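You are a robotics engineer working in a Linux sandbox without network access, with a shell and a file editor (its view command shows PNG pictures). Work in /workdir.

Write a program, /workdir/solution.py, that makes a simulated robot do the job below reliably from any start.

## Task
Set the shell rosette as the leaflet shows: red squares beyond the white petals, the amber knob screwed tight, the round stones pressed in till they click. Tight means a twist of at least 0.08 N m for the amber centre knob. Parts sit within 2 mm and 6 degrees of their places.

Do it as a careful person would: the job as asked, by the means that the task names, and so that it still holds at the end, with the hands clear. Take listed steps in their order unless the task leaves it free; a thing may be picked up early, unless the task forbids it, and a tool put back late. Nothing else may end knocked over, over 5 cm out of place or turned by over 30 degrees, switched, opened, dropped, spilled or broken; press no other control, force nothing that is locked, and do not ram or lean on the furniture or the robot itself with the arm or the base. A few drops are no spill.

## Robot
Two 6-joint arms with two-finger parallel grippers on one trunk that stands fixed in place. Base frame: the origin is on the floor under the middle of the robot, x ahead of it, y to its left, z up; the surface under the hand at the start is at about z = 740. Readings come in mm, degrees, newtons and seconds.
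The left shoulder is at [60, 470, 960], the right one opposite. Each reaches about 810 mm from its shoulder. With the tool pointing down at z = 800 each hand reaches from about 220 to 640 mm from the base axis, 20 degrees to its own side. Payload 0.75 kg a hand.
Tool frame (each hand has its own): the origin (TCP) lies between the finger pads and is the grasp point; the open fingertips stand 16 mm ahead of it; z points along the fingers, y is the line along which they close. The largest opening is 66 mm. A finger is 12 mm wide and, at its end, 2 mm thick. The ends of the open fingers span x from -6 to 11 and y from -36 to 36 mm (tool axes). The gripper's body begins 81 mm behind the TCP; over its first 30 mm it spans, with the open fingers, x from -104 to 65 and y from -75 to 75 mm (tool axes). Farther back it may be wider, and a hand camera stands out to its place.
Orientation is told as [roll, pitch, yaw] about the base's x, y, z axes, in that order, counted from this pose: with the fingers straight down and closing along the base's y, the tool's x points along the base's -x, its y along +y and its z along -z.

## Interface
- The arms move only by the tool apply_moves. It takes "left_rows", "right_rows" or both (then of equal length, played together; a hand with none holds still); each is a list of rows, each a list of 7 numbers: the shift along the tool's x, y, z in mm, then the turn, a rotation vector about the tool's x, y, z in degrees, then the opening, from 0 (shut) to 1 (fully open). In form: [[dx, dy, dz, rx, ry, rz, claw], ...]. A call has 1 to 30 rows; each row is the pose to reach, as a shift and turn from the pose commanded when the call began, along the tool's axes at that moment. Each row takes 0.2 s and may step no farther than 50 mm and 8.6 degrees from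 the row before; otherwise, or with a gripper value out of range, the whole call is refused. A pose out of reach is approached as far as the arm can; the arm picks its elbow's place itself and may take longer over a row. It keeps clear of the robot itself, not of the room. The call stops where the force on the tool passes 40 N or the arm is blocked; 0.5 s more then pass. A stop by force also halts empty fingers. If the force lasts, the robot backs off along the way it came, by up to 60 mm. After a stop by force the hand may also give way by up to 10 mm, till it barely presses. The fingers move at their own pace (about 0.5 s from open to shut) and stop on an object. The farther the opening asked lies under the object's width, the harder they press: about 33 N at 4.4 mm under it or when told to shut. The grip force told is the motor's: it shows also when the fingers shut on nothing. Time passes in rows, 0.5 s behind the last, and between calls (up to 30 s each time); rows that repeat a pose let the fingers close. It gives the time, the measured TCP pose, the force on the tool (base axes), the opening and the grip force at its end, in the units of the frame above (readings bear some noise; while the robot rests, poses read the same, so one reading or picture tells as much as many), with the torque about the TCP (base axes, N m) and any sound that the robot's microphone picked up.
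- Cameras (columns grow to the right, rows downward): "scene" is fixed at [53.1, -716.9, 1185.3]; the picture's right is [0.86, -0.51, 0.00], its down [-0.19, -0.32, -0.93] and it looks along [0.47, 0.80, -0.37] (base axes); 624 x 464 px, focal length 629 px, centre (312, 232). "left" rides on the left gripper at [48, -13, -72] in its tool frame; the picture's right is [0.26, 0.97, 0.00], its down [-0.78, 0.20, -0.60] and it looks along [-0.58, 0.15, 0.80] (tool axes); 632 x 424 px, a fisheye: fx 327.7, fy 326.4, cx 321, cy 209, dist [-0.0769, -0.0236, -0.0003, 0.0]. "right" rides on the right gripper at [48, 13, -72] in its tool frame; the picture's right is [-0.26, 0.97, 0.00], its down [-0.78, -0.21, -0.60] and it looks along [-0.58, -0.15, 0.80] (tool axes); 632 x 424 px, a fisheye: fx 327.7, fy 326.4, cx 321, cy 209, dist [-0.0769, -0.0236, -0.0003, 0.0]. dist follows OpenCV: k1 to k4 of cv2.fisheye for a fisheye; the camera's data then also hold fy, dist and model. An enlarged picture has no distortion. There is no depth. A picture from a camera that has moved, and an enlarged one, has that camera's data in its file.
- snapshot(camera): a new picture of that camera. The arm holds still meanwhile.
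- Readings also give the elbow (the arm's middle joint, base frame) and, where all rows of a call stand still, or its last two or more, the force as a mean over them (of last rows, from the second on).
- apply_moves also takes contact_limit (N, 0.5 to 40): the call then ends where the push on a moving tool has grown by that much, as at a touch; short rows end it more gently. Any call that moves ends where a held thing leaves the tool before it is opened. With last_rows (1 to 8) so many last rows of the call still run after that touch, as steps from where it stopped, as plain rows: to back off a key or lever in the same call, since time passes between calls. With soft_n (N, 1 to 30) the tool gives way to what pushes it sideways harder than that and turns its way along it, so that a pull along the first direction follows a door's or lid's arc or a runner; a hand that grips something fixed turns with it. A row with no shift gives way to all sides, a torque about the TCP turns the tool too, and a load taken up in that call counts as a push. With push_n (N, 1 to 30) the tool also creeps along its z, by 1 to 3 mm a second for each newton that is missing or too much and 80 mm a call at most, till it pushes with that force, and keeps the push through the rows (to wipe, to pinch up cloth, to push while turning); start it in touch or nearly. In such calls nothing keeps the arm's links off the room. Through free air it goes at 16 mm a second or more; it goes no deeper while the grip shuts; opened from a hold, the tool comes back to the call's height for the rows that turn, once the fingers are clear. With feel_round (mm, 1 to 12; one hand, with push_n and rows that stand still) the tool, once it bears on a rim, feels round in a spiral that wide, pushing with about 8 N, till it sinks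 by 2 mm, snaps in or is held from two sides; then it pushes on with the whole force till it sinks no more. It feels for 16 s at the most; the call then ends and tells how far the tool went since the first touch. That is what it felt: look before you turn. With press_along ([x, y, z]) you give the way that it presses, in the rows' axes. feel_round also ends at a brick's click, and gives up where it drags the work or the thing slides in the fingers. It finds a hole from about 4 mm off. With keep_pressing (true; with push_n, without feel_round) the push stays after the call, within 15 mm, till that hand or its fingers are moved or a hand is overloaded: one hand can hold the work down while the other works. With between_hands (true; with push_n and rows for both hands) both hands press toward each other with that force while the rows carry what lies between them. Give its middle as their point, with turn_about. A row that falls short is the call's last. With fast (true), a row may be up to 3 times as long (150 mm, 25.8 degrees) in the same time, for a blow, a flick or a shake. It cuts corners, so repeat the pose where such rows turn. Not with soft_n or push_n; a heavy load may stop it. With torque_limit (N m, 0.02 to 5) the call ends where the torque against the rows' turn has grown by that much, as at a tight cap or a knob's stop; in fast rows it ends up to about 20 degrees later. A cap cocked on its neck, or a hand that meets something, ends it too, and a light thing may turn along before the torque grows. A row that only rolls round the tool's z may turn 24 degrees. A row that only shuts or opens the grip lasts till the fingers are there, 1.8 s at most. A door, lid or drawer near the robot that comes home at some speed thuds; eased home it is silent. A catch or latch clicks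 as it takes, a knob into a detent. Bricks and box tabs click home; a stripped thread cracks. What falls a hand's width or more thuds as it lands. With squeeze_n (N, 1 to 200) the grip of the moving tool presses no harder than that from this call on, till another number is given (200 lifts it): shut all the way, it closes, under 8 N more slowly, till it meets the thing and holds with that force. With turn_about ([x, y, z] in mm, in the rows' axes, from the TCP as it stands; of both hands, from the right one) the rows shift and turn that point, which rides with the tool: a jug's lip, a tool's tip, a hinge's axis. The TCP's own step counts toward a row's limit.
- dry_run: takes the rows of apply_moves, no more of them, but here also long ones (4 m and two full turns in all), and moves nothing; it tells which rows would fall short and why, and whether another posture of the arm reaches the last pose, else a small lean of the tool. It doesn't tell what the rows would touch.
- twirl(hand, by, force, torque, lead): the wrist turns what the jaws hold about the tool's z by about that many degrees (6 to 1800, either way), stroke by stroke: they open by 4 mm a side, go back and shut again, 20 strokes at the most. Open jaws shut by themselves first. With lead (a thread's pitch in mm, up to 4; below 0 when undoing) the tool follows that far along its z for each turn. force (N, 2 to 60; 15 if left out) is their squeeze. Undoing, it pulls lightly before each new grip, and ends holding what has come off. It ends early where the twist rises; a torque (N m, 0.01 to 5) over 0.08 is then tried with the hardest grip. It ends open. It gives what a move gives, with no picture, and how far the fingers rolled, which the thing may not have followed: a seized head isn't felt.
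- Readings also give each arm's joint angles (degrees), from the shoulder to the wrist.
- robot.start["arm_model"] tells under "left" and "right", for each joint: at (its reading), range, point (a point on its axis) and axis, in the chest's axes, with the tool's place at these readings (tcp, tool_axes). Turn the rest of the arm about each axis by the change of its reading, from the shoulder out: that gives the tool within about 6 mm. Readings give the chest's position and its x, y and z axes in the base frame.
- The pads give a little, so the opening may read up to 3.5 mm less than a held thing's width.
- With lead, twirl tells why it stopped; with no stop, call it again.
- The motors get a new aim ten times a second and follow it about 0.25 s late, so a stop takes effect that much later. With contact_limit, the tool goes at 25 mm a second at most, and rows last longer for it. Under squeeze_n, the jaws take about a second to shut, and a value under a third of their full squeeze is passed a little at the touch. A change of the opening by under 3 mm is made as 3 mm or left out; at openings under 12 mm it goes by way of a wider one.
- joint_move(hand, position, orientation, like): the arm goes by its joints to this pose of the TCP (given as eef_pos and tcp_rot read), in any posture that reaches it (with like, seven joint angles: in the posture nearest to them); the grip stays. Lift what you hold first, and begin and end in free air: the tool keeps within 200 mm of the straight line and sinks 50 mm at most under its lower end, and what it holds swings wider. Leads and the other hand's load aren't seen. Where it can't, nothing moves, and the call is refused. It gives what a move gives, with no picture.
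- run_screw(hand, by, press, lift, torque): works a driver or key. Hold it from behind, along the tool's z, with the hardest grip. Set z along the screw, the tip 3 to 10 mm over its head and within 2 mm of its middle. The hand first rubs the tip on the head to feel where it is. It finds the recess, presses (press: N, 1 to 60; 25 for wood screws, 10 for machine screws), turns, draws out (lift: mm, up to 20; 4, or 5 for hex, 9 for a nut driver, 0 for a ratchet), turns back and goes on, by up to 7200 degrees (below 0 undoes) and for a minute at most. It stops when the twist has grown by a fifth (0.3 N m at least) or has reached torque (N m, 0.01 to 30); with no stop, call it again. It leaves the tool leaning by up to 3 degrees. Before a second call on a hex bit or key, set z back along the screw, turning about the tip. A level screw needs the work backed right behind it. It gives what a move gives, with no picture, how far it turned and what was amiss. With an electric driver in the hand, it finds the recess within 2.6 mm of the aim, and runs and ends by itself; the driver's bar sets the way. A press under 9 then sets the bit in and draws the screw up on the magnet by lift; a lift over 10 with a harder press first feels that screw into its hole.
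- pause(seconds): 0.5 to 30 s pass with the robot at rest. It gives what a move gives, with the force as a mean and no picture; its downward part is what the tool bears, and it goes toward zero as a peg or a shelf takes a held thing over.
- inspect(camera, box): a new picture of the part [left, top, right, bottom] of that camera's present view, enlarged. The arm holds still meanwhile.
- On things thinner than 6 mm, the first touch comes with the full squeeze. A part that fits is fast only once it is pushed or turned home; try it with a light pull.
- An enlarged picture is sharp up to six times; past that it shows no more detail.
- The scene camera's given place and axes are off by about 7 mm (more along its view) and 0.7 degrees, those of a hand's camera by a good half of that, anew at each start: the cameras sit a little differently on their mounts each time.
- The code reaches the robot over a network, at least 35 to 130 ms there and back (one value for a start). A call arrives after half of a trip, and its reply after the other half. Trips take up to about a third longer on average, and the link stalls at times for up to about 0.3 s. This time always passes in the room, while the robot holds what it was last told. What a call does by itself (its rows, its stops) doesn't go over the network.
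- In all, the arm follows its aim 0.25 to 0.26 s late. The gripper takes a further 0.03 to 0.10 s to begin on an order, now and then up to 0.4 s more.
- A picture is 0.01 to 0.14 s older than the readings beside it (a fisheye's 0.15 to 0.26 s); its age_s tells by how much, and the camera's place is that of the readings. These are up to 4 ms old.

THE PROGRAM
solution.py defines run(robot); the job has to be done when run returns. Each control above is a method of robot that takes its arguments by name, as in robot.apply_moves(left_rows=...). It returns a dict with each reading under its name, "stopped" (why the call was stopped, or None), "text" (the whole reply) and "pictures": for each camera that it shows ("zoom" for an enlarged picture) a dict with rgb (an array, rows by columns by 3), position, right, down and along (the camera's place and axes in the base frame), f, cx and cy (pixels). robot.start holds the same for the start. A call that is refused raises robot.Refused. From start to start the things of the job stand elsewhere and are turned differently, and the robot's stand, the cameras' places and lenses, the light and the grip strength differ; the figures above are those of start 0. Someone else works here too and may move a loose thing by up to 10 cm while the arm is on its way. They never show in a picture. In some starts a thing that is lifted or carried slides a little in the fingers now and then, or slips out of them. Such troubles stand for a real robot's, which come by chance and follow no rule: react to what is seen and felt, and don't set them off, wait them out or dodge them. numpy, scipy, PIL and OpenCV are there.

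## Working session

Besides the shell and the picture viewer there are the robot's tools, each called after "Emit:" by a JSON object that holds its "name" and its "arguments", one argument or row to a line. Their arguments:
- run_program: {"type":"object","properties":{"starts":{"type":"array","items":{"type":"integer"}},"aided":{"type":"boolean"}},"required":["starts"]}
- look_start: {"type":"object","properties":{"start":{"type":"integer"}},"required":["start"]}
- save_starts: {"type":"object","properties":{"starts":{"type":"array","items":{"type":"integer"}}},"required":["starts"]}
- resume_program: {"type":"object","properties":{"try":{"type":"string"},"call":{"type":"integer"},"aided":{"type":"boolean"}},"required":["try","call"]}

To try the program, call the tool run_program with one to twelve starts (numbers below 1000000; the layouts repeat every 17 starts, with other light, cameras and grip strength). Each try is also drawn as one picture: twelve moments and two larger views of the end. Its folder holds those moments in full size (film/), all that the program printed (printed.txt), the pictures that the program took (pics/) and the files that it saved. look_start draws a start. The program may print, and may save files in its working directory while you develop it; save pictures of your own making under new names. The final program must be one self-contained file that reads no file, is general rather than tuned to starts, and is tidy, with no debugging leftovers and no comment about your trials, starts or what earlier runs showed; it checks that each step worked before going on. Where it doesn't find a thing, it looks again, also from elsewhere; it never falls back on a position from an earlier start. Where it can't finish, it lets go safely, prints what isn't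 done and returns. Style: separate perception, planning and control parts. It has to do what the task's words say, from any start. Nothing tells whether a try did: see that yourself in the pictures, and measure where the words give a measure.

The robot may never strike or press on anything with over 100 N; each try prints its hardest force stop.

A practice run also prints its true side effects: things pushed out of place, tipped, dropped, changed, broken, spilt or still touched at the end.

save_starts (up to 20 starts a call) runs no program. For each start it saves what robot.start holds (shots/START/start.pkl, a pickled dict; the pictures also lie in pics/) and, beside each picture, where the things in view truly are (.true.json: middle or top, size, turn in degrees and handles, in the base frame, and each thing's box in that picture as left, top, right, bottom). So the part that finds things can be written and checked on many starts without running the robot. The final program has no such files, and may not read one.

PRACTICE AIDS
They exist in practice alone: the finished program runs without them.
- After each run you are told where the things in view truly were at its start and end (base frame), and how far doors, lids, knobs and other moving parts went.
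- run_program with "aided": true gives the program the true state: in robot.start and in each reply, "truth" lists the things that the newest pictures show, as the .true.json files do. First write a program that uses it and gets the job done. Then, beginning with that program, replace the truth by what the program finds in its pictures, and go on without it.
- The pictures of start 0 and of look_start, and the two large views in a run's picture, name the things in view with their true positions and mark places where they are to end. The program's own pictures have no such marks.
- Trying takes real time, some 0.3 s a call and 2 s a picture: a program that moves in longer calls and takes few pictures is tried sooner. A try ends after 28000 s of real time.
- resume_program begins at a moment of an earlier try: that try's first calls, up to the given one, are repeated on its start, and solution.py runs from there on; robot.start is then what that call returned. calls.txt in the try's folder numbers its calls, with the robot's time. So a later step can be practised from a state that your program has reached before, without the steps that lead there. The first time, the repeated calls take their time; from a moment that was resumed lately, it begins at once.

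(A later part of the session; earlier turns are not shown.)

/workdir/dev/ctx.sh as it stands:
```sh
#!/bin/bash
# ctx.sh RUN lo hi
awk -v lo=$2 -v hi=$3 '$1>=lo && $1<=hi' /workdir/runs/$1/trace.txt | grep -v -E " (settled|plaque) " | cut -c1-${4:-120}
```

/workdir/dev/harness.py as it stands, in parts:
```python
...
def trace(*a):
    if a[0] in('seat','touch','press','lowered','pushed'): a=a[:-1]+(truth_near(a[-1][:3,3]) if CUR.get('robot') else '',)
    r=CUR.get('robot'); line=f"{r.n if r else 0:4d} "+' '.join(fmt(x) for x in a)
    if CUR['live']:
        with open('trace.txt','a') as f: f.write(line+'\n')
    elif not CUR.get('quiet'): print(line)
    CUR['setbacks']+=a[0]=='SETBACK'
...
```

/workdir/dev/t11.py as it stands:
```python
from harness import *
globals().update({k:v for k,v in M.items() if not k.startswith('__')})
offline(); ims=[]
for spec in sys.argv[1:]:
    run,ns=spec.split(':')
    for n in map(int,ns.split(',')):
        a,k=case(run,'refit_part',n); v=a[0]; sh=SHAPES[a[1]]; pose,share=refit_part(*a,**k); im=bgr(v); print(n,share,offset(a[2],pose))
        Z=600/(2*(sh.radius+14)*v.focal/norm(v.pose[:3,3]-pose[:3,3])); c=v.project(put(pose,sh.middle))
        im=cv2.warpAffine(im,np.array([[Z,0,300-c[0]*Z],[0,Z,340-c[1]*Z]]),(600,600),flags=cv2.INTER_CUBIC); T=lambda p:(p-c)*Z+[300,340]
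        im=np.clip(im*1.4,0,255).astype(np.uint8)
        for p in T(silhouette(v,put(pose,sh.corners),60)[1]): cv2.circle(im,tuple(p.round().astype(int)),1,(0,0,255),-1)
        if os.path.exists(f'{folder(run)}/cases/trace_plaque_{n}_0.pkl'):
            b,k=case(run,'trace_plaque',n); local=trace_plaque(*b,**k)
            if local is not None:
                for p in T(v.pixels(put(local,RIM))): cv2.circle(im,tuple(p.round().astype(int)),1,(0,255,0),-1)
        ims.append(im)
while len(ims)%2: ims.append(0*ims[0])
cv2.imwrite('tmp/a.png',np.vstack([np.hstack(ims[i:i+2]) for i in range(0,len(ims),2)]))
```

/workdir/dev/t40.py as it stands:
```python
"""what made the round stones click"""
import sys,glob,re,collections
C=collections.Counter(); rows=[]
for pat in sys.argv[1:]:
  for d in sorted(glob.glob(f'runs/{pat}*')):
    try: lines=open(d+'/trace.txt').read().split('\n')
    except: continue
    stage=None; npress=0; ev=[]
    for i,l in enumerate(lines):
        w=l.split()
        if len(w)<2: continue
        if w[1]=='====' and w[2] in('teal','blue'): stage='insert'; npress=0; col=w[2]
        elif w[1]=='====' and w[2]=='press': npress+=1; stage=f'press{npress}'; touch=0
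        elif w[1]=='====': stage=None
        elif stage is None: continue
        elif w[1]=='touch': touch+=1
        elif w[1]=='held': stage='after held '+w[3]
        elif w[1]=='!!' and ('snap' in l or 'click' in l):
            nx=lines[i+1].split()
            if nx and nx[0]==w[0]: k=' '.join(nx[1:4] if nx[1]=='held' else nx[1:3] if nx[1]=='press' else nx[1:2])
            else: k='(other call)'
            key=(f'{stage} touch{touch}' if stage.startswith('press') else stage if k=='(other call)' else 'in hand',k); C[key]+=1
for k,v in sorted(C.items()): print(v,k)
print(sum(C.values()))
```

Emit:
{"name": "run_program", "arguments": {
  "starts": [107,108,109,110,111,112,113,114,115,116,117,118],
  "aided": true
}}

```text
start 107: the program ran to its end; ended at 1688 s after 838 calls; force stops 0; side effects: none; picture: runs/045_start107/film.png
truly, at the start (base frame, mm): round plaque middle [480.0, 127.0, 764.0], turned -90.0 degrees; white shell petal middle [455.0, 376.0, 757.0], turned 55.0 degrees; red square stone middle [519.0, -145.0, 757.0], turned 9.0 degrees; pink shell petal middle [359.0, 319.0, 757.0], turned -100.0 degrees; blue square stone middle [440.0, -74.0, 757.0], turned 56.0 degrees; white shell petal middle [360.0, 390.0, 757.0], turned 144.0 degrees; red square stone middle [399.0, -170.0, 757.0], turned -30.0 degrees; pink shell petal middle [552.0, 335.0, 757.0], turned -144.0 degrees; blue square stone middle [556.0, -65.0, 757.0], turned -150.0 degrees; white shell petal middle [613.0, 355.0, 747.0], turned 88.0 degrees; red square stone middle [555.0, -175.0, 757.0], turned 123.0 degrees; pink shell petal middle [465.0, 307.0, 757.0], turned 175.0 degrees; blue square stone middle [460.0, -26.0, 757.0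], turned -28.0 degrees; teal round stone middle [264.0, 299.0, 747.0], turned 27.0 degrees; teal round stone middle [267.0, 217.0, 747.0], turned 124.0 degrees; teal round stone middle [269.0, 171.0, 752.0], turned 177.0 degrees
truly, at the end (base frame, mm): round plaque middle [480.0, 127.0, 764.0], turned -91.0 degrees; white shell petal middle [458.0, 91.0, 777.0], turned -120.0 degrees; red square stone middle [439.0, 199.0, 777.0], turned 74.0 degrees; pink shell petal middle [501.0, 164.0, 777.0], turned 60.0 degrees; blue square stone middle [522.0, 198.0, 777.0], turned -76.0 degrees; white shell petal middle [459.0, 165.0, 777.0], turned 119.0 degrees; red square stone middle [437.0, 57.0, 777.0], turned -76.0 degrees; pink shell petal middle [501.0, 90.0, 777.0], turned -60.0 degrees; blue square stone middle [519.0, 55.0, 777.0], turned -106.0 degrees; white shell petal middle [522.0, 127.0, 777.0], turned -1.0 degrees; red square stone middle [562.0, 126.0, 777.0], turned 134.0 degrees; pink shell petal middle [437.0, 128.0, 777.0], turned 179.0 degrees; blue square stone middle [398.0, 128.0, 777.0], turned -46.0 degrees; teal round stone middle [479.0, 51.0, 777.0], turned 104.0 degrees; teal round stone middle [414.0, 166.0, 778.0], turned 72.0 degrees; teal round stone middle [413.0, 90.0, 777.0], turned -166.0 degrees
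Setback: the red square doesn't lie as it was seen.
The rosette is set.
real 1037

start 108: the program ran to its end; ended at 1811 s after 934 calls; force stops 0; side effects: none; picture: runs/045_start108/film.png
truly, at the start (base frame, mm): round plaque middle [480.0, 127.0, 764.0], turned -90.0 degrees; white shell petal middle [465.0, 382.0, 757.0], turned 5.0 degrees; red square stone middle [494.0, -122.0, 757.0], turned -157.0 degrees; pink shell petal middle [390.0, 307.0, 757.0], turned -10.0 degrees; blue square stone middle [390.0, -53.0, 757.0], turned -105.0 degrees; white shell petal middle [386.0, 413.0, 757.0], turned 152.0 degrees; red square stone middle [439.0, -197.0, 747.0], turned -4.0 degrees; pink shell petal middle [576.0, 311.0, 757.0], turned -104.0 degrees; blue square stone middle [513.0, -75.0, 757.0], turned -36.0 degrees; white shell petal middle [586.0, 364.0, 757.0], turned -3.0 degrees; red square stone middle [521.0, -169.0, 757.0], turned -44.0 degrees; pink shell petal middle [465.0, 307.0, 757.0], turned 175.0 degrees; blue square stone middle [467.0, -74.0, 757.0], turned 53.0 degrees; teal round stone middle [336.0, 296.0, 757.0], turned 73.0 degrees; teal round stone middle [282.0, 256.0, 757.0], turned -113.0 degrees; teal round stone middle [263.0, 166.0, 750.0], turned -90.0 degrees
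truly, at the end (base frame, mm): round plaque middle [495.0, 71.0, 764.0], turned -90.0 degrees; white shell petal middle [474.0, 34.0, 777.0], turned -121.0 degrees; red square stone middle [454.0, 0.0, 777.0], turned -165.0 degrees; pink shell petal middle [517.0, 107.0, 777.0], turned 59.0 degrees; blue square stone middle [536.0, 142.0, 777.0], turned 15.0 degrees; white shell petal middle [474.0, 108.0, 777.0], turned 120.0 degrees; red square stone middle [454.0, 141.0, 777.0], turned -15.0 degrees; pink shell petal middle [452.0, 71.0, 777.0], turned 180.0 degrees; blue square stone middle [536.0, -1.0, 777.0], turned -15.0 degrees; white shell petal middle [538.0, 71.0, 777.0], turned -1.0 degrees; red square stone middle [577.0, 70.0, 777.0], turned -45.0 degrees; pink shell petal middle [516.0, 34.0, 777.0], turned -60.0 degrees; blue square stone middle [413.0, 70.0, 777.0], turned 135.0 degrees; teal round stone middle [429.0, 33.0, 777.0], turned 60.0 degrees; teal round stone middle [495.0, 147.0, 777.0], turned -106.0 degrees; teal round stone middle [561.0, 33.0, 777.0], turned 59.0 degrees
Setback: the arm was stopped on its way or lost its load.
The rosette is set.
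real 1126

start 109: the program ran to its end; ended at 1828 s after 915 calls; force stops 0; side effects: none; picture: runs/045_start109/film.png
truly, at the start (base frame, mm): round plaque middle [537.0, 50.0, 764.0], turned -87.0 degrees; white shell petal middle [488.0, 292.0, 757.0], turned 67.0 degrees; red square stone middle [488.0, -203.0, 757.0], turned -33.0 degrees; pink shell petal middle [421.0, 183.0, 757.0], turned -121.0 degrees; blue square stone middle [426.0, -157.0, 757.0], turned -58.0 degrees; white shell petal middle [429.0, 325.0, 757.0], turned 175.0 degrees; red square stone middle [453.0, -264.0, 757.0], turned 74.0 degrees; pink shell petal middle [633.0, 211.0, 757.0], turned -69.0 degrees; blue square stone middle [618.0, -172.0, 757.0], turned -59.0 degrees; white shell petal middle [618.0, 347.0, 757.0], turned -122.0 degrees; red square stone middle [617.0, -253.0, 757.0], turned 80.0 degrees; pink shell petal middle [512.0, 190.0, 757.0], turned 163.0 degrees; blue square stone middle [564.0, -171.0, 757.0], turned 20.0 degrees; teal round stone middle [369.0, 140.0, 757.0], turned -135.0 degrees; teal round stone middle [320.0, 112.0, 747.0], turned 93.0 degrees; teal round stone middle [374.0, 96.0, 757.0], turned -87.0 degrees
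truly, at the end (base frame, mm): round plaque middle [535.0, 45.0, 764.0], turned -93.0 degrees; white shell petal middle [515.0, 83.0, 777.0], turned 117.0 degrees; red square stone middle [489.0, -23.0, 777.0], turned -78.0 degrees; pink shell petal middle [558.0, 81.0, 777.0], turned 56.0 degrees; blue square stone middle [579.0, 114.0, 777.0], turned 12.0 degrees; white shell petal middle [511.0, 10.0, 777.0], turned -123.0 degrees; red square stone middle [497.0, 118.0, 777.0], turned 162.0 degrees; pink shell petal middle [554.0, 7.0, 777.0], turned -63.0 degrees; blue square stone middle [571.0, -28.0, 777.0], turned -18.0 degrees; white shell petal middle [577.0, 42.0, 777.0], turned -3.0 degrees; red square stone middle [616.0, 40.0, 777.0], turned 132.0 degrees; pink shell petal middle [492.0, 48.0, 777.0], turned 177.0 degrees; blue square stone middle [453.0, 50.0, 777.0], turned 42.0 degrees; teal round stone middle [471.0, 87.0, 777.0], turned -177.0 degrees; teal round stone middle [603.0, 79.0, 777.0], turned 46.0 degrees; teal round stone middle [467.0, 11.0, 777.0], turned -129.0 degrees
Setback: the fingers don't get down round their aim.
The rosette is set.
real 1178

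start 110: the program ran to its end; ended at 1827 s after 953 calls; force stops 0; side effects: none; picture: runs/045_start110/film.png
truly, at the start (base frame, mm): round plaque middle [526.0, 67.0, 764.0], turned -85.0 degrees; white shell petal middle [482.0, 367.0, 757.0], turned -73.0 degrees; red square stone middle [567.0, -198.0, 757.0], turned 70.0 degrees; pink shell petal middle [420.0, 238.0, 757.0], turned -5.0 degrees; blue square stone middle [419.0, -156.0, 757.0], turned 109.0 degrees; white shell petal middle [363.0, 296.0, 757.0], turned -172.0 degrees; red square stone middle [478.0, -170.0, 757.0], turned 8.0 degrees; pink shell petal middle [641.0, 250.0, 751.0], turned 97.0 degrees; blue square stone middle [610.0, -86.0, 757.0], turned 149.0 degrees; white shell petal middle [542.0, 409.0, 747.0], turned 0.0 degrees; red square stone middle [610.0, -200.0, 757.0], turned 133.0 degrees; pink shell petal middle [491.0, 267.0, 757.0], turned 6.0 degrees; blue square stone middle [523.0, -114.0, 757.0], turned -86.0 degrees; teal round stone middle [331.0, 240.0, 757.0], turned 78.0 degrees; teal round stone middle [322.0, 192.0, 757.0], turned -2.0 degrees; teal round stone middle [362.0, 108.0, 757.0], turned -85.0 degrees
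truly, at the end (base frame, mm): round plaque middle [528.0, 68.0, 764.0], turned -84.0 degrees; white shell petal middle [511.0, 29.0, 777.0], turned -113.0 degrees; red square stone middle [479.0, 133.0, 777.0], turned 81.0 degrees; pink shell petal middle [485.0, 63.0, 777.0], turned -174.0 degrees; blue square stone middle [576.0, 1.0, 777.0], turned 81.0 degrees; white shell petal middle [502.0, 102.0, 777.0], turned 127.0 degrees; red square stone middle [495.0, -7.0, 777.0], turned 21.0 degrees; pink shell petal middle [553.0, 33.0, 777.0], turned -53.0 degrees; blue square stone middle [560.0, 143.0, 777.0], turned 111.0 degrees; white shell petal middle [570.0, 72.0, 777.0], turned 6.0 degrees; red square stone middle [609.0, 77.0, 777.0], turned 141.0 degrees; pink shell petal middle [545.0, 107.0, 777.0], turned 66.0 degrees; blue square stone middle [446.0, 58.0, 777.0], turned 141.0 degrees; teal round stone middle [536.0, -8.0, 777.0], turned -77.0 degrees; teal round stone middle [467.0, 23.0, 777.0], turned -5.0 degrees; teal round stone middle [519.0, 143.0, 777.0], turned -112.0 degrees
Setback: the arm was stopped on its way or lost its load.
The rosette is set.
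real 1175

start 111: the program ran to its end; ended at 1849 s after 908 calls; force stops 0; side effects: none; picture: runs/045_start111/film.png
truly, at the start (base frame, mm): round plaque middle [487.0, 22.0, 764.0], turned -89.0 degrees; white shell petal middle [414.0, 357.0, 747.0], turned 15.0 degrees; red square stone middle [507.0, -184.0, 757.0], turned 124.0 degrees; pink shell petal middle [395.0, 200.0, 757.0], turned -9.0 degrees; blue square stone middle [365.0, -114.0, 757.0], turned 50.0 degrees; white shell petal middle [357.0, 260.0, 757.0], turned 31.0 degrees; red square stone middle [387.0, -167.0, 757.0], turned 172.0 degrees; pink shell petal middle [545.0, 202.0, 757.0], turned -1.0 degrees; blue square stone middle [567.0, -124.0, 757.0], turned 35.0 degrees; white shell petal middle [578.0, 269.0, 757.0], turned 124.0 degrees; red square stone middle [571.0, -260.0, 757.0], turned 164.0 degrees; pink shell petal middle [468.0, 183.0, 757.0], turned 142.0 degrees; blue square stone middle [504.0, -137.0, 757.0], turned 127.0 degrees; teal round stone middle [287.0, 172.0, 757.0], turned 143.0 degrees; teal round stone middle [320.0, 98.0, 757.0], turned 83.0 degrees; teal round stone middle [277.0, 35.0, 752.0], turned 31.0 degrees
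truly, at the end (base frame, mm): round plaque middle [491.0, 25.0, 764.0], turned -89.0 degrees; white shell petal middle [533.0, 25.0, 777.0], turned 1.0 degrees; red square stone middle [448.0, 94.0, 777.0], turned 166.0 degrees; pink shell petal middle [511.0, 62.0, 777.0], turned 62.0 degrees; blue square stone middle [530.0, 96.0, 777.0], turned 106.0 degrees; white shell petal middle [468.0, 61.0, 777.0], turned 122.0 degrees; red square stone middle [451.0, -47.0, 777.0], turned 106.0 degrees; pink shell petal middle [513.0, -12.0, 777.0], turned -59.0 degrees; blue square stone middle [533.0, -46.0, 777.0], turned 76.0 degrees; white shell petal middle [470.0, -13.0, 777.0], turned -119.0 degrees; red square stone middle [572.0, 27.0, 777.0], turned -134.0 degrees; pink shell petal middle [448.0, 24.0, 777.0], turned -178.0 degrees; blue square stone middle [409.0, 23.0, 777.0], turned 136.0 degrees; teal round stone middle [426.0, -15.0, 777.0], turned 138.0 degrees; teal round stone middle [424.0, 61.0, 777.0], turned 62.0 degrees; teal round stone middle [493.0, -51.0, 777.0], turned -157.0 degrees
The rosette is set.
real 1133

start 112: the program ran to its end; ended at 1619 s after 806 calls; force stops 0; side effects: none; picture: runs/045_start112/film.png
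truly, at the start (base frame, mm): round plaque middle [480.0, 77.0, 764.0], turned -90.0 degrees; white shell petal middle [455.0, 327.0, 757.0], turned -37.0 degrees; red square stone middle [476.0, -230.0, 757.0], turned -25.0 degrees; pink shell petal middle [394.0, 236.0, 757.0], turned -80.0 degrees; blue square stone middle [358.0, -97.0, 757.0], turned -94.0 degrees; white shell petal middle [389.0, 371.0, 757.0], turned 155.0 degrees; red square stone middle [414.0, -192.0, 757.0], turned -58.0 degrees; pink shell petal middle [558.0, 293.0, 757.0], turned -171.0 degrees; blue square stone middle [572.0, -62.0, 757.0], turned 45.0 degrees; white shell petal middle [531.0, 369.0, 757.0], turned -70.0 degrees; red square stone middle [583.0, -159.0, 757.0], turned 142.0 degrees; pink shell petal middle [465.0, 257.0, 757.0], turned 175.0 degrees; blue square stone middle [438.0, -61.0, 757.0], turned -66.0 degrees; teal round stone middle [326.0, 280.0, 757.0], turned 99.0 degrees; teal round stone middle [267.0, 192.0, 747.0], turned -17.0 degrees; teal round stone middle [286.0, 123.0, 757.0], turned 176.0 degrees
truly, at the end (base frame, mm): round plaque middle [476.0, 72.0, 764.0], turned -90.0 degrees; white shell petal middle [454.0, 36.0, 777.0], turned -120.0 degrees; red square stone middle [435.0, 143.0, 777.0], turned -15.0 degrees; pink shell petal middle [498.0, 109.0, 777.0], turned 59.0 degrees; blue square stone middle [517.0, 143.0, 777.0], turned 15.0 degrees; white shell petal middle [455.0, 109.0, 777.0], turned 119.0 degrees; red square stone middle [434.0, 2.0, 777.0], turned -75.0 degrees; pink shell petal middle [497.0, 35.0, 777.0], turned -60.0 degrees; blue square stone middle [516.0, 1.0, 777.0], turned 75.0 degrees; white shell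 petal middle [518.0, 72.0, 777.0], turned 0.0 degrees; red square stone middle [558.0, 71.0, 777.0], turned 135.0 degrees; pink shell petal middle [433.0, 73.0, 777.0], turned 180.0 degrees; blue square stone middle [394.0, 73.0, 777.0], turned -45.0 degrees; teal round stone middle [410.0, 35.0, 777.0], turned 89.0 degrees; teal round stone middle [475.0, -4.0, 777.0], turned 77.0 degrees; teal round stone middle [476.0, 148.0, 777.0], turned -163.0 degrees
The rosette is set.
real 1035

start 113: the program ran to its end; ended at 1601 s after 808 calls; force stops 0; side effects: none; picture: runs/045_start113/film.png
truly, at the start (base frame, mm): round plaque middle [491.0, 80.0, 764.0], turned -6.0 degrees; white shell petal middle [424.0, 439.0, 755.0], turned 77.0 degrees; red square stone middle [438.0, -168.0, 757.0], turned 95.0 degrees; pink shell petal middle [381.0, 276.0, 757.0], turned -138.0 degrees; blue square stone middle [382.0, -58.0, 757.0], turned -106.0 degrees; white shell petal middle [382.0, 350.0, 757.0], turned 24.0 degrees; red square stone middle [367.0, -172.0, 757.0], turned 109.0 degrees; pink shell petal middle [513.0, 298.0, 757.0], turned -74.0 degrees; blue square stone middle [522.0, -61.0, 757.0], turned -78.0 degrees; white shell petal middle [483.0, 410.0, 757.0], turned 4.0 degrees; red square stone middle [556.0, -133.0, 757.0], turned -30.0 degrees; pink shell petal middle [461.0, 272.0, 757.0], turned -76.0 degrees; blue square stone middle [411.0, -103.0, 757.0], turned 58.0 degrees; teal round stone middle [321.0, 294.0, 757.0], turned -91.0 degrees; teal round stone middle [284.0, 240.0, 757.0], turned 73.0 degrees; teal round stone middle [318.0, 180.0, 757.0], turned -91.0 degrees
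truly, at the end (base frame, mm): round plaque middle [490.0, 77.0, 764.0], turned -6.0 degrees; white shell petal middle [486.0, 35.0, 777.0], turned -95.0 degrees; red square stone middle [423.0, 125.0, 777.0], turned -171.0 degrees; pink shell petal middle [494.0, 120.0, 777.0], turned 84.0 degrees; blue square stone middle [498.0, 159.0, 777.0], turned 39.0 degrees; white shell petal middle [455.0, 102.0, 777.0], turned 145.0 degrees; red square stone middle [482.0, -4.0, 777.0], turned 129.0 degrees; pink shell petal middle [525.0, 52.0, 777.0], turned -36.0 degrees; blue square stone middle [556.0, 30.0, 777.0], turned -81.0 degrees; white shell petal middle [529.0, 95.0, 777.0], turned 25.0 degrees; red square stone middle [564.0, 111.0, 777.0], turned -21.0 degrees; pink shell petal middle [451.0, 60.0, 777.0], turned -155.0 degrees; blue square stone middle [416.0, 44.0, 777.0], turned 159.0 degrees; teal round stone middle [446.0, 16.0, 777.0], turned -101.0 degrees; teal round stone middle [521.0, 8.0, 777.0], turned -141.0 degrees; teal round stone middle [414.0, 85.0, 777.0], turned -98.0 degrees
The rosette is set.
real 1029

start 114: the program ran to its end; ended at 1856 s after 970 calls; force stops 0; side effects: none; picture: runs/045_start114/film.png
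truly, at the start (base frame, mm): round plaque middle [580.0, -23.0, 764.0], turned -90.0 degrees; white shell petal middle [510.0, 286.0, 757.0], turned -62.0 degrees; red square stone middle [529.0, -249.0, 757.0], turned 49.0 degrees; pink shell petal middle [475.0, 159.0, 757.0], turned -135.0 degrees; blue square stone middle [490.0, -203.0, 757.0], turned -105.0 degrees; white shell petal middle [476.0, 225.0, 757.0], turned -20.0 degrees; red square stone middle [490.0, -268.0, 757.0], turned -98.0 degrees; pink shell petal middle [624.0, 170.0, 757.0], turned 82.0 degrees; blue square stone middle [660.0, -191.0, 757.0], turned 52.0 degrees; white shell petal middle [632.0, 284.0, 757.0], turned 64.0 degrees; red square stone middle [678.0, -275.0, 757.0], turned 155.0 degrees; pink shell petal middle [556.0, 209.0, 757.0], turned -49.0 degrees; blue square stone middle [587.0, -218.0, 757.0], turned -79.0 degrees; teal round stone middle [367.0, 189.0, 747.0], turned 174.0 degrees; teal round stone middle [390.0, 106.0, 757.0], turned 0.0 degrees; teal round stone middle [412.0, 52.0, 757.0], turned -64.0 degrees
truly, at the end (base frame, mm): round plaque middle [577.0, -20.0, 764.0], turned -90.0 degrees; white shell petal middle [555.0, 17.0, 777.0], turned 120.0 degrees; red square stone middle [535.0, -91.0, 777.0], turned 15.0 degrees; pink shell petal middle [598.0, -57.0, 777.0], turned -61.0 degrees; blue square stone middle [617.0, -92.0, 777.0], turned -105.0 degrees; white shell petal middle [555.0, -57.0, 777.0], turned -121.0 degrees; red square stone middle [536.0, 51.0, 777.0], turned -15.0 degrees; pink shell petal middle [534.0, -20.0, 777.0], turned -180.0 degrees; blue square stone middle [618.0, 50.0, 777.0], turned 15.0 degrees; white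 shell petal middle [620.0, -20.0, 777.0], turned -1.0 degrees; red square stone middle [658.0, -21.0, 777.0], turned -135.0 degrees; pink shell petal middle [598.0, 17.0, 777.0], turned 60.0 degrees; blue square stone middle [495.0, -20.0, 777.0], turned -45.0 degrees; teal round stone middle [511.0, 18.0, 777.0], turned 122.0 degrees; teal round stone middle [643.0, 17.0, 777.0], turned 26.0 degrees; teal round stone middle [577.0, 56.0, 777.0], turned -10.0 degrees
The rosette is set.
real 1203

start 115: the program ran to its end; ended at 1847 s after 925 calls; force stops 0; side effects: none; picture: runs/045_start115/film.png
truly, at the start (base frame, mm): round plaque middle [480.0, 27.0, 764.0], turned -90.0 degrees; white shell petal middle [465.0, 282.0, 757.0], turned 5.0 degrees; red square stone middle [460.0, -218.0, 757.0], turned -84.0 degrees; pink shell petal middle [412.0, 182.0, 757.0], turned 114.0 degrees; blue square stone middle [407.0, -139.0, 757.0], turned 32.0 degrees; white shell petal middle [436.0, 352.0, 753.0], turned 88.0 degrees; red square stone middle [424.0, -234.0, 757.0], turned -108.0 degrees; pink shell petal middle [579.0, 186.0, 757.0], turned -149.0 degrees; blue square stone middle [581.0, -153.0, 757.0], turned -75.0 degrees; white shell petal middle [615.0, 318.0, 753.0], turned -23.0 degrees; red square stone middle [568.0, -224.0, 757.0], turned 176.0 degrees; pink shell petal middle [465.0, 207.0, 757.0], turned 175.0 degrees; blue square stone middle [531.0, -117.0, 757.0], turned -31.0 degrees; teal round stone middle [305.0, 206.0, 757.0], turned 0.0 degrees; teal round stone middle [290.0, 157.0, 757.0], turned 84.0 degrees; teal round stone middle [285.0, 97.0, 757.0], turned -55.0 degrees
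truly, at the end (base frame, mm): round plaque middle [486.0, 31.0, 764.0], turned -92.0 degrees; white shell petal middle [464.0, -6.0, 777.0], turned -122.0 degrees; red square stone middle [443.0, -38.0, 777.0], turned -77.0 degrees; pink shell petal middle [444.0, 33.0, 777.0], turned 177.0 degrees; blue square stone middle [524.0, -42.0, 777.0], turned 73.0 degrees; white shell petal middle [466.0, 69.0, 777.0], turned 116.0 degrees; red square stone middle [448.0, 104.0, 777.0], turned -107.0 degrees; pink shell petal middle [506.0, -7.0, 777.0], turned -62.0 degrees; blue square stone middle [530.0, 100.0, 777.0], turned -77.0 degrees; white shell petal middle [529.0, 29.0, 777.0], turned -2.0 degrees; red square stone middle [568.0, 27.0, 777.0], turned -137.0 degrees; pink shell petal middle [509.0, 67.0, 777.0], turned 57.0 degrees; blue square stone middle [405.0, 34.0, 777.0], turned -48.0 degrees; teal round stone middle [483.0, -45.0, 777.0], turned -90.0 degrees; teal round stone middle [554.0, 66.0, 777.0], turned 32.0 degrees; teal round stone middle [490.0, 107.0, 777.0], turned -52.0 degrees
Setback: the arm was stopped on its way or lost its load.
Setback: the blue square doesn't go home.
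Setback: the blue square doesn't go home.
The rosette is set.
real 1137

start 116: the program ran to its end; ended at 1867 s after 942 calls; force stops 0; side effects: none; picture: runs/045_start116/film.png
truly, at the start (base frame, mm): round plaque middle [530.0, 77.0, 764.0], turned -90.0 degrees; white shell petal middle [516.0, 356.0, 757.0], turned 76.0 degrees; red square stone middle [510.0, -168.0, 757.0], turned -84.0 degrees; pink shell petal middle [440.0, 257.0, 757.0], turned -10.0 degrees; blue square stone middle [403.0, -81.0, 757.0], turned 116.0 degrees; white shell petal middle [440.0, 332.0, 757.0], turned 10.0 degrees; red square stone middle [460.0, -198.0, 757.0], turned 117.0 degrees; pink shell petal middle [659.0, 247.0, 754.0], turned -38.0 degrees; blue square stone middle [623.0, -93.0, 757.0], turned -134.0 degrees; white shell petal middle [603.0, 309.0, 757.0], turned -39.0 degrees; red square stone middle [628.0, -255.0, 749.0], turned 37.0 degrees; pink shell petal middle [515.0, 257.0, 757.0], turned 175.0 degrees; blue square stone middle [561.0, -146.0, 757.0], turned 174.0 degrees; teal round stone middle [352.0, 272.0, 757.0], turned 26.0 degrees; teal round stone middle [351.0, 206.0, 757.0], turned 15.0 degrees; teal round stone middle [346.0, 148.0, 757.0], turned 24.0 degrees
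truly, at the end (base frame, mm): round plaque middle [530.0, 76.0, 764.0], turned -91.0 degrees; white shell petal middle [510.0, 114.0, 777.0], turned 119.0 degrees; red square stone middle [488.0, 7.0, 777.0], turned -76.0 degrees; pink shell petal middle [552.0, 113.0, 777.0], turned 59.0 degrees; blue square stone middle [570.0, 4.0, 777.0], turned 164.0 degrees; white shell petal middle [508.0, 40.0, 777.0], turned -121.0 degrees; red square stone middle [490.0, 148.0, 777.0], turned 164.0 degrees; pink shell petal middle [551.0, 39.0, 777.0], turned -62.0 degrees; blue square stone middle [573.0, 146.0, 777.0], turned -166.0 degrees; white shell petal middle [573.0, 75.0, 777.0], turned -2.0 degrees; red square stone middle [612.0, 75.0, 777.0], turned -136.0 degrees; pink shell petal middle [488.0, 77.0, 777.0], turned 178.0 degrees; blue square stone middle [449.0, 78.0, 777.0], turned -136.0 degrees; teal round stone middle [529.0, 0.0, 777.0], turned -57.0 degrees; teal round stone middle [464.0, 40.0, 777.0], turned 15.0 degrees; teal round stone middle [532.0, 152.0, 777.0], turned 40.0 degrees
The rosette is set.
real 1156

start 117: the program ran to its end; ended at 1750 s after 888 calls; force stops 0; side effects: none; picture: runs/045_start117/film.png
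truly, at the start (base frame, mm): round plaque middle [500.0, -41.0, 764.0], turned -92.0 degrees; white shell petal middle [450.0, 293.0, 747.0], turned 0.0 degrees; red square stone middle [494.0, -266.0, 757.0], turned 40.0 degrees; pink shell petal middle [376.0, 118.0, 757.0], turned -22.0 degrees; blue square stone middle [408.0, -200.0, 757.0], turned -61.0 degrees; white shell petal middle [358.0, 237.0, 757.0], turned 44.0 degrees; red square stone middle [404.0, -250.0, 757.0], turned 34.0 degrees; pink shell petal middle [564.0, 155.0, 757.0], turned -150.0 degrees; blue square stone middle [532.0, -225.0, 757.0], turned -75.0 degrees; white shell petal middle [542.0, 243.0, 757.0], turned 159.0 degrees; red square stone middle [528.0, -327.0, 757.0], turned -133.0 degrees; pink shell petal middle [442.0, 114.0, 757.0], turned 31.0 degrees; blue square stone middle [497.0, -227.0, 757.0], turned 110.0 degrees; teal round stone middle [313.0, 135.0, 757.0], turned -89.0 degrees; teal round stone middle [299.0, 84.0, 757.0], turned -124.0 degrees; teal round stone middle [326.0, -8.0, 757.0], turned 90.0 degrees
truly, at the end (base frame, mm): round plaque middle [503.0, -42.0, 764.0], turned -90.0 degrees; white shell petal middle [545.0, -42.0, 777.0], turned 0.0 degrees; red square stone middle [462.0, 29.0, 777.0], turned 75.0 degrees; pink shell petal middle [524.0, -6.0, 777.0], turned 60.0 degrees; blue square stone middle [421.0, -41.0, 777.0], turned -46.0 degrees; white shell petal middle [481.0, -5.0, 777.0], turned 120.0 degrees; red square stone middle [461.0, -113.0, 777.0], turned 14.0 degrees; pink shell petal middle [460.0, -42.0, 777.0], turned 179.0 degrees; blue square stone middle [544.0, 29.0, 777.0], turned -165.0 degrees; white shell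 petal middle [481.0, -79.0, 777.0], turned -121.0 degrees; red square stone middle [585.0, -43.0, 777.0], turned -135.0 degrees; pink shell petal middle [524.0, -79.0, 777.0], turned -60.0 degrees; blue square stone middle [543.0, -114.0, 777.0], turned 164.0 degrees; teal round stone middle [437.0, -4.0, 777.0], turned -102.0 degrees; teal round stone middle [503.0, 34.0, 777.0], turned -127.0 degrees; teal round stone middle [436.0, -80.0, 777.0], turned 104.0 degrees
The rosette is set.
real 1101

start 118: the program ran to its end; ended at 1875 s after 970 calls; force stops 0; side effects: none; picture: runs/045_start118/film.png
truly, at the start (base frame, mm): round plaque middle [531.0, -8.0, 764.0], turned -90.0 degrees; white shell petal middle [517.0, 247.0, 757.0], turned 5.0 degrees; red square stone middle [562.0, -346.0, 747.0], turned 4.0 degrees; pink shell petal middle [442.0, 172.0, 757.0], turned -10.0 degrees; blue square stone middle [474.0, -221.0, 757.0], turned -115.0 degrees; white shell petal middle [438.0, 274.0, 757.0], turned 113.0 degrees; red square stone middle [413.0, -275.0, 757.0], turned 159.0 degrees; pink shell petal middle [632.0, 146.0, 757.0], turned -4.0 degrees; blue square stone middle [587.0, -168.0, 757.0], turned 120.0 degrees; white shell petal middle [583.0, 191.0, 757.0], turned -149.0 degrees; red square stone middle [587.0, -279.0, 757.0], turned -115.0 degrees; pink shell petal middle [517.0, 172.0, 757.0], turned 175.0 degrees; blue square stone middle [502.0, -179.0, 757.0], turned -87.0 degrees; teal round stone middle [372.0, 163.0, 757.0], turned -90.0 degrees; teal round stone middle [391.0, 114.0, 757.0], turned -19.0 degrees; teal round stone middle [386.0, 58.0, 757.0], turned -28.0 degrees
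truly, at the end (base frame, mm): round plaque middle [526.0, -4.0, 764.0], turned -95.0 degrees; white shell petal middle [502.0, -39.0, 777.0], turned -125.0 degrees; red square stone middle [608.0, -11.0, 777.0], turned 40.0 degrees; pink shell petal middle [551.0, 31.0, 777.0], turned 55.0 degrees; blue square stone middle [561.0, -79.0, 777.0], turned -110.0 degrees; white shell petal middle [508.0, 35.0, 777.0], turned 116.0 degrees; red square stone middle [479.0, -71.0, 777.0], turned 100.0 degrees; pink shell petal middle [544.0, -43.0, 777.0], turned -66.0 degrees; blue square stone middle [573.0, 63.0, 777.0], turned 100.0 degrees; white shell petal middle [569.0, -8.0, 777.0], turned -5.0 degrees; red square stone middle [491.0, 70.0, 777.0], turned -20.0 degrees; pink shell petal middle [484.0, -1.0, 777.0], turned 176.0 degrees; blue square stone middle [445.0, 3.0, 777.0], turned -50.0 degrees; teal round stone middle [464.0, 39.0, 777.0], turned -64.0 degrees; teal round stone middle [533.0, 71.0, 777.0], turned 22.0 degrees; teal round stone middle [589.0, -48.0, 777.0], turned -98.0 degrees
Setback: the white petal can't be set as it is held.
The rosette is set.
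real 1156
```

```bash
cd /workdir; cat dev/ends.py; python3 dev/ends.py 045; grep -h "found plaque" runs/045_start108/trace.txt; for r in 107 108 109 110 115 118; do echo == $r; grep -B4 SETBACK runs/045_start$r/trace.txt | grep -v -E " (settled|plaque) " | cut -c1-130; done
```

```text
"""the last picture of the whole rosette in each try of a run"""
import sys,glob,json,cv2,numpy as np
ims=[]
for d in sorted(glob.glob(f'/workdir/runs/{sys.argv[1]}_*'),key=lambda d:int(d.split('start')[1])):
    fs=sorted(glob.glob(d+'/pics/*_zoom.png'),key=lambda f:int(f.split('/')[-1].split('_')[0]))
    for f in fs[::-1]:
        j=json.load(open(f[:-4]+'.json'))
        if 632/j['f']*(j['position'][2]-775)/-j['along'][2]>200 and j['position'][2]>915: break
    im=cv2.imread(f); im=np.clip(im*(110/np.median(im[...,1]))**0.6,0,255).astype(np.uint8); im=cv2.resize(im,(420,420),interpolation=cv2.INTER_AREA)
    cv2.putText(im,d.split('_')[-1]+' '+f.split('/')[-1][:4]+f' of {fs[-1].split("/")[-1][:4]}',(5,20),0,0.6,(0,255,255),2); ims.append(im)
while len(ims)%4: ims.append(0*ims[0])
cv2.imwrite('/workdir/tmp/a.png',np.vstack([np.hstack(ims[i:i+4]) for i in range(0,len(ims),4)]))
  97 found plaque [13.4 -58.4 0.0 0.0 0.0 -2.6]
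 102 found plaque [-0.0 0.2 0.0 0.0 0.0 -0.1]
 366 found plaque [-0.3 0.2 0.0 0.0 0.0 0.1]
 928 found plaque [-0.4 0.0 0.0 0.0 0.0 -0.0]
== 107
 686 ==== red [551.9 -180.7 757.7] 0 1
 691 measure red 1 0.93 0.32 [550.9 -173.3 749.5] [-0.0 -0.0 1.0] 0.00
 691 plan right True tilt 10.00 10.00
 693 pick refit [2.3 -1.8 0.1 0.0 0.0 -0.5] -0.11
 693 SETBACK the red square doesn't lie as it was seen
== 108
 361 shut 20.60 22.70 [0.5 -0.8 0.4]
 363 !! None stopped in row 10 (left hand): the held thing left the tool; the commanded pose is now the
 363 SETBACK the arm was stopped on its way or lost its load
== 109
 617 plan left True tilt 20.01 20.00
 622 pick refit [-1.4 1.4 -0.7 0.0 0.0 -0.1] 0.92
 629 unsettled [-0.7 0.3 0.0] -3.46
 629 SETBACK the fingers don't get down round their aim
== 110
 419 shut 20.50 22.70 [0.6 0.3 0.9]
 421 !! None stopped in row 10 (left hand): the held thing left the tool; the commanded pose is now the
 421 SETBACK the arm was stopped on its way or lost its load
== 115
 403 shut 20.70 22.70 [-0.8 -0.2 -1.5]
 405 !! None stopped in row 2 (left hand): the held thing left the tool; the commanded pose is now the 
 405 SETBACK the arm was stopped on its way or lost its load
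--
 842 press 5 [1.4 -0.8 3.2] 10.80 TRUE z 780 tilt 18
 846 touch [1.5 -1.5 2.7] 5.40 TRUE z 780 tilt 20
 847 press 5 [1.2 -1.0 2.6] 8.50 TRUE z 780 tilt 19
 849 SETBACK the blue square doesn't go home
--
 864 press 5 [0.9 0.5 3.5] 10.10 TRUE z 780 tilt 18
 868 touch [2.3 -0.8 2.7] 7.10 TRUE z 780 tilt 23
 869 press 5 [1.3 -0.0 2.6] 10.80 TRUE z 780 tilt 21
 871 SETBACK the blue square doesn't go home
== 118
 371 shut 20.50 22.70 [-0.6 0.7 -1.5]
 374 in hand [0.1 -0.1 -0.7 -0.0 0.7 0.1] 0.92
 374 as held [-47.1 37.5 88.5 -4.1 43.9 17.7] [0.0] -0.10 -3.72
 374 SETBACK the white petal can't be set as it is held
```

View /workdir/tmp/a.png

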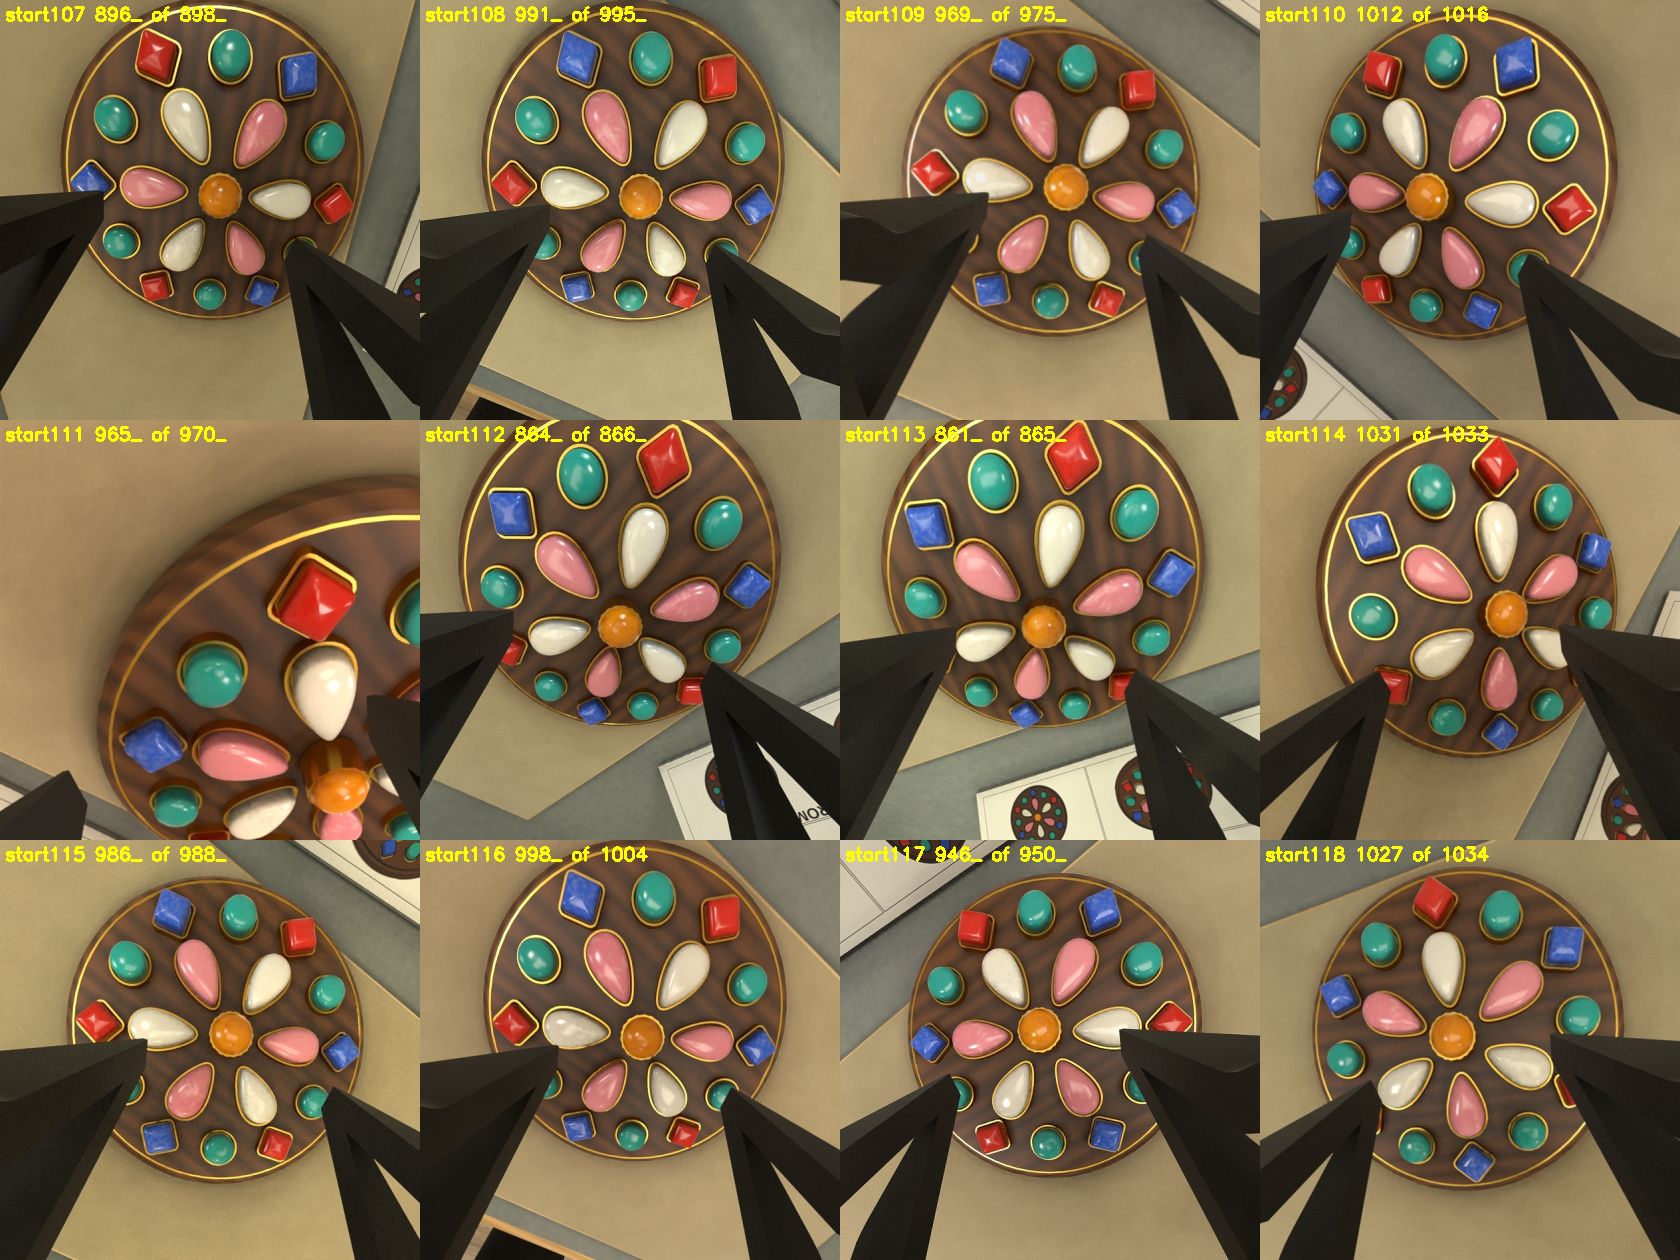

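```bash
cd /workdir; python3 dev/t40.py 045 | tail -5; for r in runs/045_*; do echo -n "$(grep -c '!! .*snap' $r/trace.txt)/$(grep -c '!! .*pop' $r/trace.txt) "; done; echo; bash dev/ctx.sh 045_start115 812 900 140; python3 dev/t11.py 045_start107:693
```

```text
10 ('press1 touch1', 'press 16')
3 ('press1 touch1', 'press 21')
1 ('press1 touch2', 'press 10')
1 ('press1 touch3', 'press 21')
73
6/0 6/0 6/0 6/0 6/0 6/0 6/0 6/0 7/1 6/0 6/0 6/0 
 812 pick refit [0.2 0.3 0.1 0.0 0.0 0.2] 0.98
 816 shut 17.00 17.90 [-1.2 1.3 -0.1]
 819 in hand [0.3 -0.1 -0.2 0.0 -1.6 -0.0] 0.78
 819 as held [60.7 64.6 35.0 -13.9 68.5 52.5] [1.5] 0.62 1.65
 823 lowered [0.3 1.2 3.9] 7.10 TRUE z 781 tilt 3
 824 pushed [-0.5 -0.4 0.6] 3.50 TRUE z 778 tilt 3
 827 ==== press left 0.00
 832 seat blue [0.5 -0.0 0.8 0.8 0.4 -3.1] 0.49 TRUE z 780 tilt 19
 836 touch [1.7 -0.4 3.6] 6.50 TRUE z 780 tilt 18
 837 press 5 [1.2 -0.1 4.0] 7.90 TRUE z 780 tilt 18
 841 touch [2.0 -1.8 3.5] 5.40 TRUE z 780 tilt 19
 842 press 5 [1.4 -0.8 3.2] 10.80 TRUE z 780 tilt 18
 846 touch [1.5 -1.5 2.7] 5.40 TRUE z 780 tilt 20
 847 press 5 [1.2 -1.0 2.6] 8.50 TRUE z 780 tilt 19
 849 SETBACK the blue square doesn't go home
 851 ==== press left 0.00
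 853 seat blue [0.2 0.8 0.3 0.4 0.6 -1.2] 0.43 TRUE z 780 tilt 21
 858 touch [1.6 -1.4 3.9] 6.50 TRUE z 780 tilt 21
 859 press 5 [0.7 0.3 4.0] 10.60 TRUE z 780 tilt 16
 863 touch [2.0 -1.1 3.1] 6.20 TRUE z 780 tilt 21
 864 press 5 [0.9 0.5 3.5] 10.10 TRUE z 780 tilt 18
 868 touch [2.3 -0.8 2.7] 7.10 TRUE z 780 tilt 23
 869 press 5 [1.3 -0.0 2.6] 10.80 TRUE z 780 tilt 21
 871 SETBACK the blue square doesn't go home
 873 ==== blue [410.8 63.4 776.7] 1 1
 875 measure blue 1 0.86 0.24 [409.4 70.1 774.0] [0.0 0.4 0.9] 21.98
 877 measure blue 2 0.80 0.34 [409.1 69.2 773.9] [0.0 0.4 0.9] 23.17
 877 plan left True tilt 13.17 10.00
 879 pick refit [-1.1 1.1 -0.7 0.0 0.0 -0.4] 0.88
 882 shut 17.00 17.90 [0.5 0.3 1.3]
 885 in hand [-0.9 -0.1 -0.8 0.0 -0.1 -0.0] 0.97
 885 as held [-47.2 42.5 78.1 -6.2 51.2 33.8] [0.1] 0.04 1.10
 892 unsettled [1.2 -0.6 0.0] 0.21
 893 lowered [1.1 -0.5 3.8] 7.80 TRUE z 781 tilt 0
 894 pushed [-0.7 0.6 1.4] 5.20 TRUE z 778 tilt 1
 897 ==== press left 2.50
 899 seat blue [-0.1 0.2 0.2 -0.3 -0.1 -0.2] 0.90 TRUE z 777 tilt 0
693 -0.10784311141052032 [ 2.3  -1.76  0.07  0.01  0.   -0.51]
```

View /workdir/tmp/a.png

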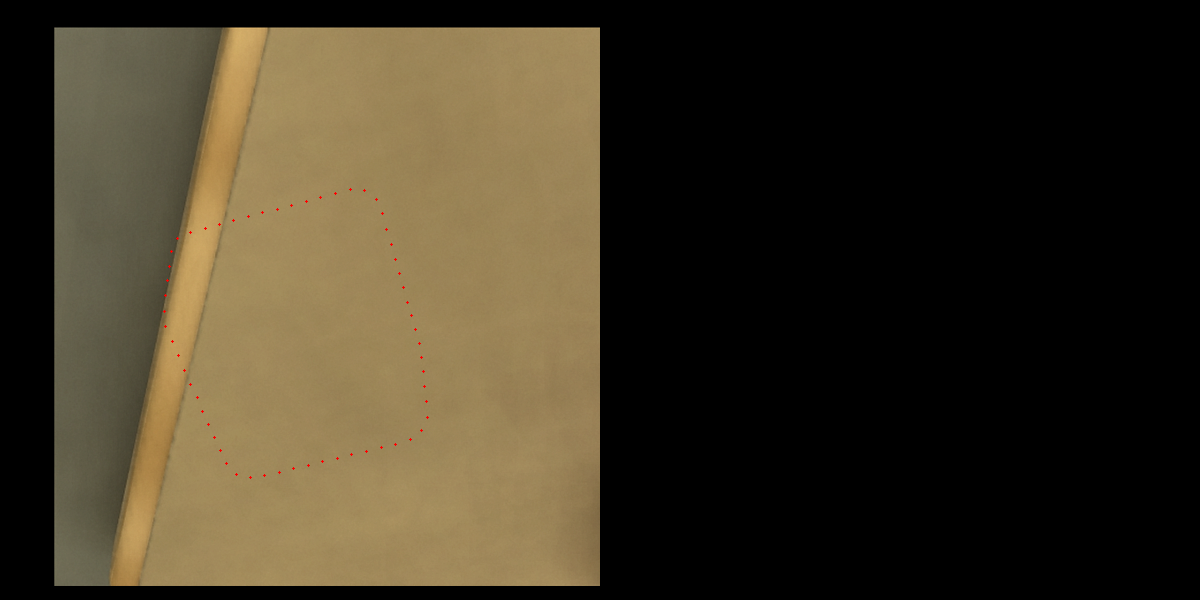

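```bash
cd /workdir; n=$(grep '!! .*pop' runs/045_start114/trace.txt | awk '{print $1}'); bash dev/ctx.sh 045_start114 $((n-22)) $((n+22)) 130; python3 - <<'E'
import glob,re,numpy as np
good={};bad=[]
for f in glob.glob('/workdir/runs/04[0-5]_*/trace.txt'):
    for l in open(f):
        m=re.match(r'\s*(\d+) seat (\w+) \[(.*?)\] (\S+) TRUE z (\d+) tilt (\d+)',l)
        if m:
            z,t=int(m[5]),int(m[6]); k={'red':'sq','blue':'sq','white':'pet','pink':'pet'}.get(m[2],'rd')
            if t<=4 and z<=779: good.setdefault(k,[]).append(float(m[4]))
            else: bad.append((f.split('/')[3],m[1],m[2],m[3],m[4],z,t))
for k,v in good.items(): print(k,len(v),np.percentile(v,[0,0.5,1,2,5,10,50]).round(2))
for b in bad: print(*b)
E
```

```text
pet 560 [0.31 0.36 0.38 0.41 0.48 0.53 0.72]
rd 60 [0.64 0.65 0.65 0.66 0.69 0.7  0.78]
sq 570 [-0.2  -0.2  -0.2  -0.2   0.44  0.57  0.77]
045_start117 558 teal 0.2 -0.3 1.0 0.2 0.1 0.0 0.65 780 6
045_start108 524 teal 0.0 0.1 0.7 -0.1 0.1 -0.0 0.77 779 6
045_start108 811 red 0.4 0.1 0.6 -0.1 -0.5 -0.8 0.71 779 13
042_start98 521 teal 0.2 -0.1 1.1 -0.0 0.4 -0.1 0.70 779 6
042_start98 759 red 0.6 -0.6 0.4 0.4 0.5 0.4 0.68 779 10
040_start82 340 white 1.0 -1.4 1.9 -2.1 -0.5 -0.4 0.67 780 6
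040_start82 532 teal -0.1 0.2 1.1 -0.5 0.1 -0.0 0.67 779 7
042_start104 486 pink -0.0 0.3 0.4 0.3 0.4 0.1 0.76 779 5
041_start88 514 teal 0.6 -0.3 1.3 0.7 0.4 0.3 0.68 779 5
040_start81 324 white 1.3 -1.8 2.0 -0.7 -0.2 1.1 0.55 780 9
040_start81 600 teal -0.1 0.1 0.8 -0.0 -0.2 0.1 0.74 779 7
042_start106 470 pink -0.2 0.4 0.6 0.3 0.1 -0.2 0.79 779 6
041_start89 496 teal 0.5 0.0 1.1 -0.2 0.4 0.0 0.70 780 6
041_start89 528 teal 0.1 0.1 0.7 0.2 -0.3 -0.0 0.69 779 7
040_start76 564 teal 0.2 -0.2 1.1 0.3 -0.0 0.1 0.69 780 5
042_start96 594 teal -0.1 0.1 1.0 -0.3 0.2 -0.2 0.58 780 6
042_start102 465 teal 1.4 0.5 0.8 -0.2 0.7 -0.0 0.52 780 22
042_start102 511 teal 0.2 0.1 0.7 0.0 -0.2 0.0 0.68 779 7
040_start75 556 teal 0.2 0.1 1.2 0.1 0.3 0.1 0.64 779 8
040_start72 593 teal -0.1 -0.2 0.7 0.1 -0.1 -0.3 0.79 778 5
041_start95 471 teal 0.4 0.0 1.2 0.1 0.4 0.1 0.70 780 6
045_start115 832 blue 0.5 -0.0 0.8 0.8 0.4 -3.1 0.49 780 19
045_start115 853 blue 0.2 0.8 0.3 0.4 0.6 -1.2 0.43 780 21
```

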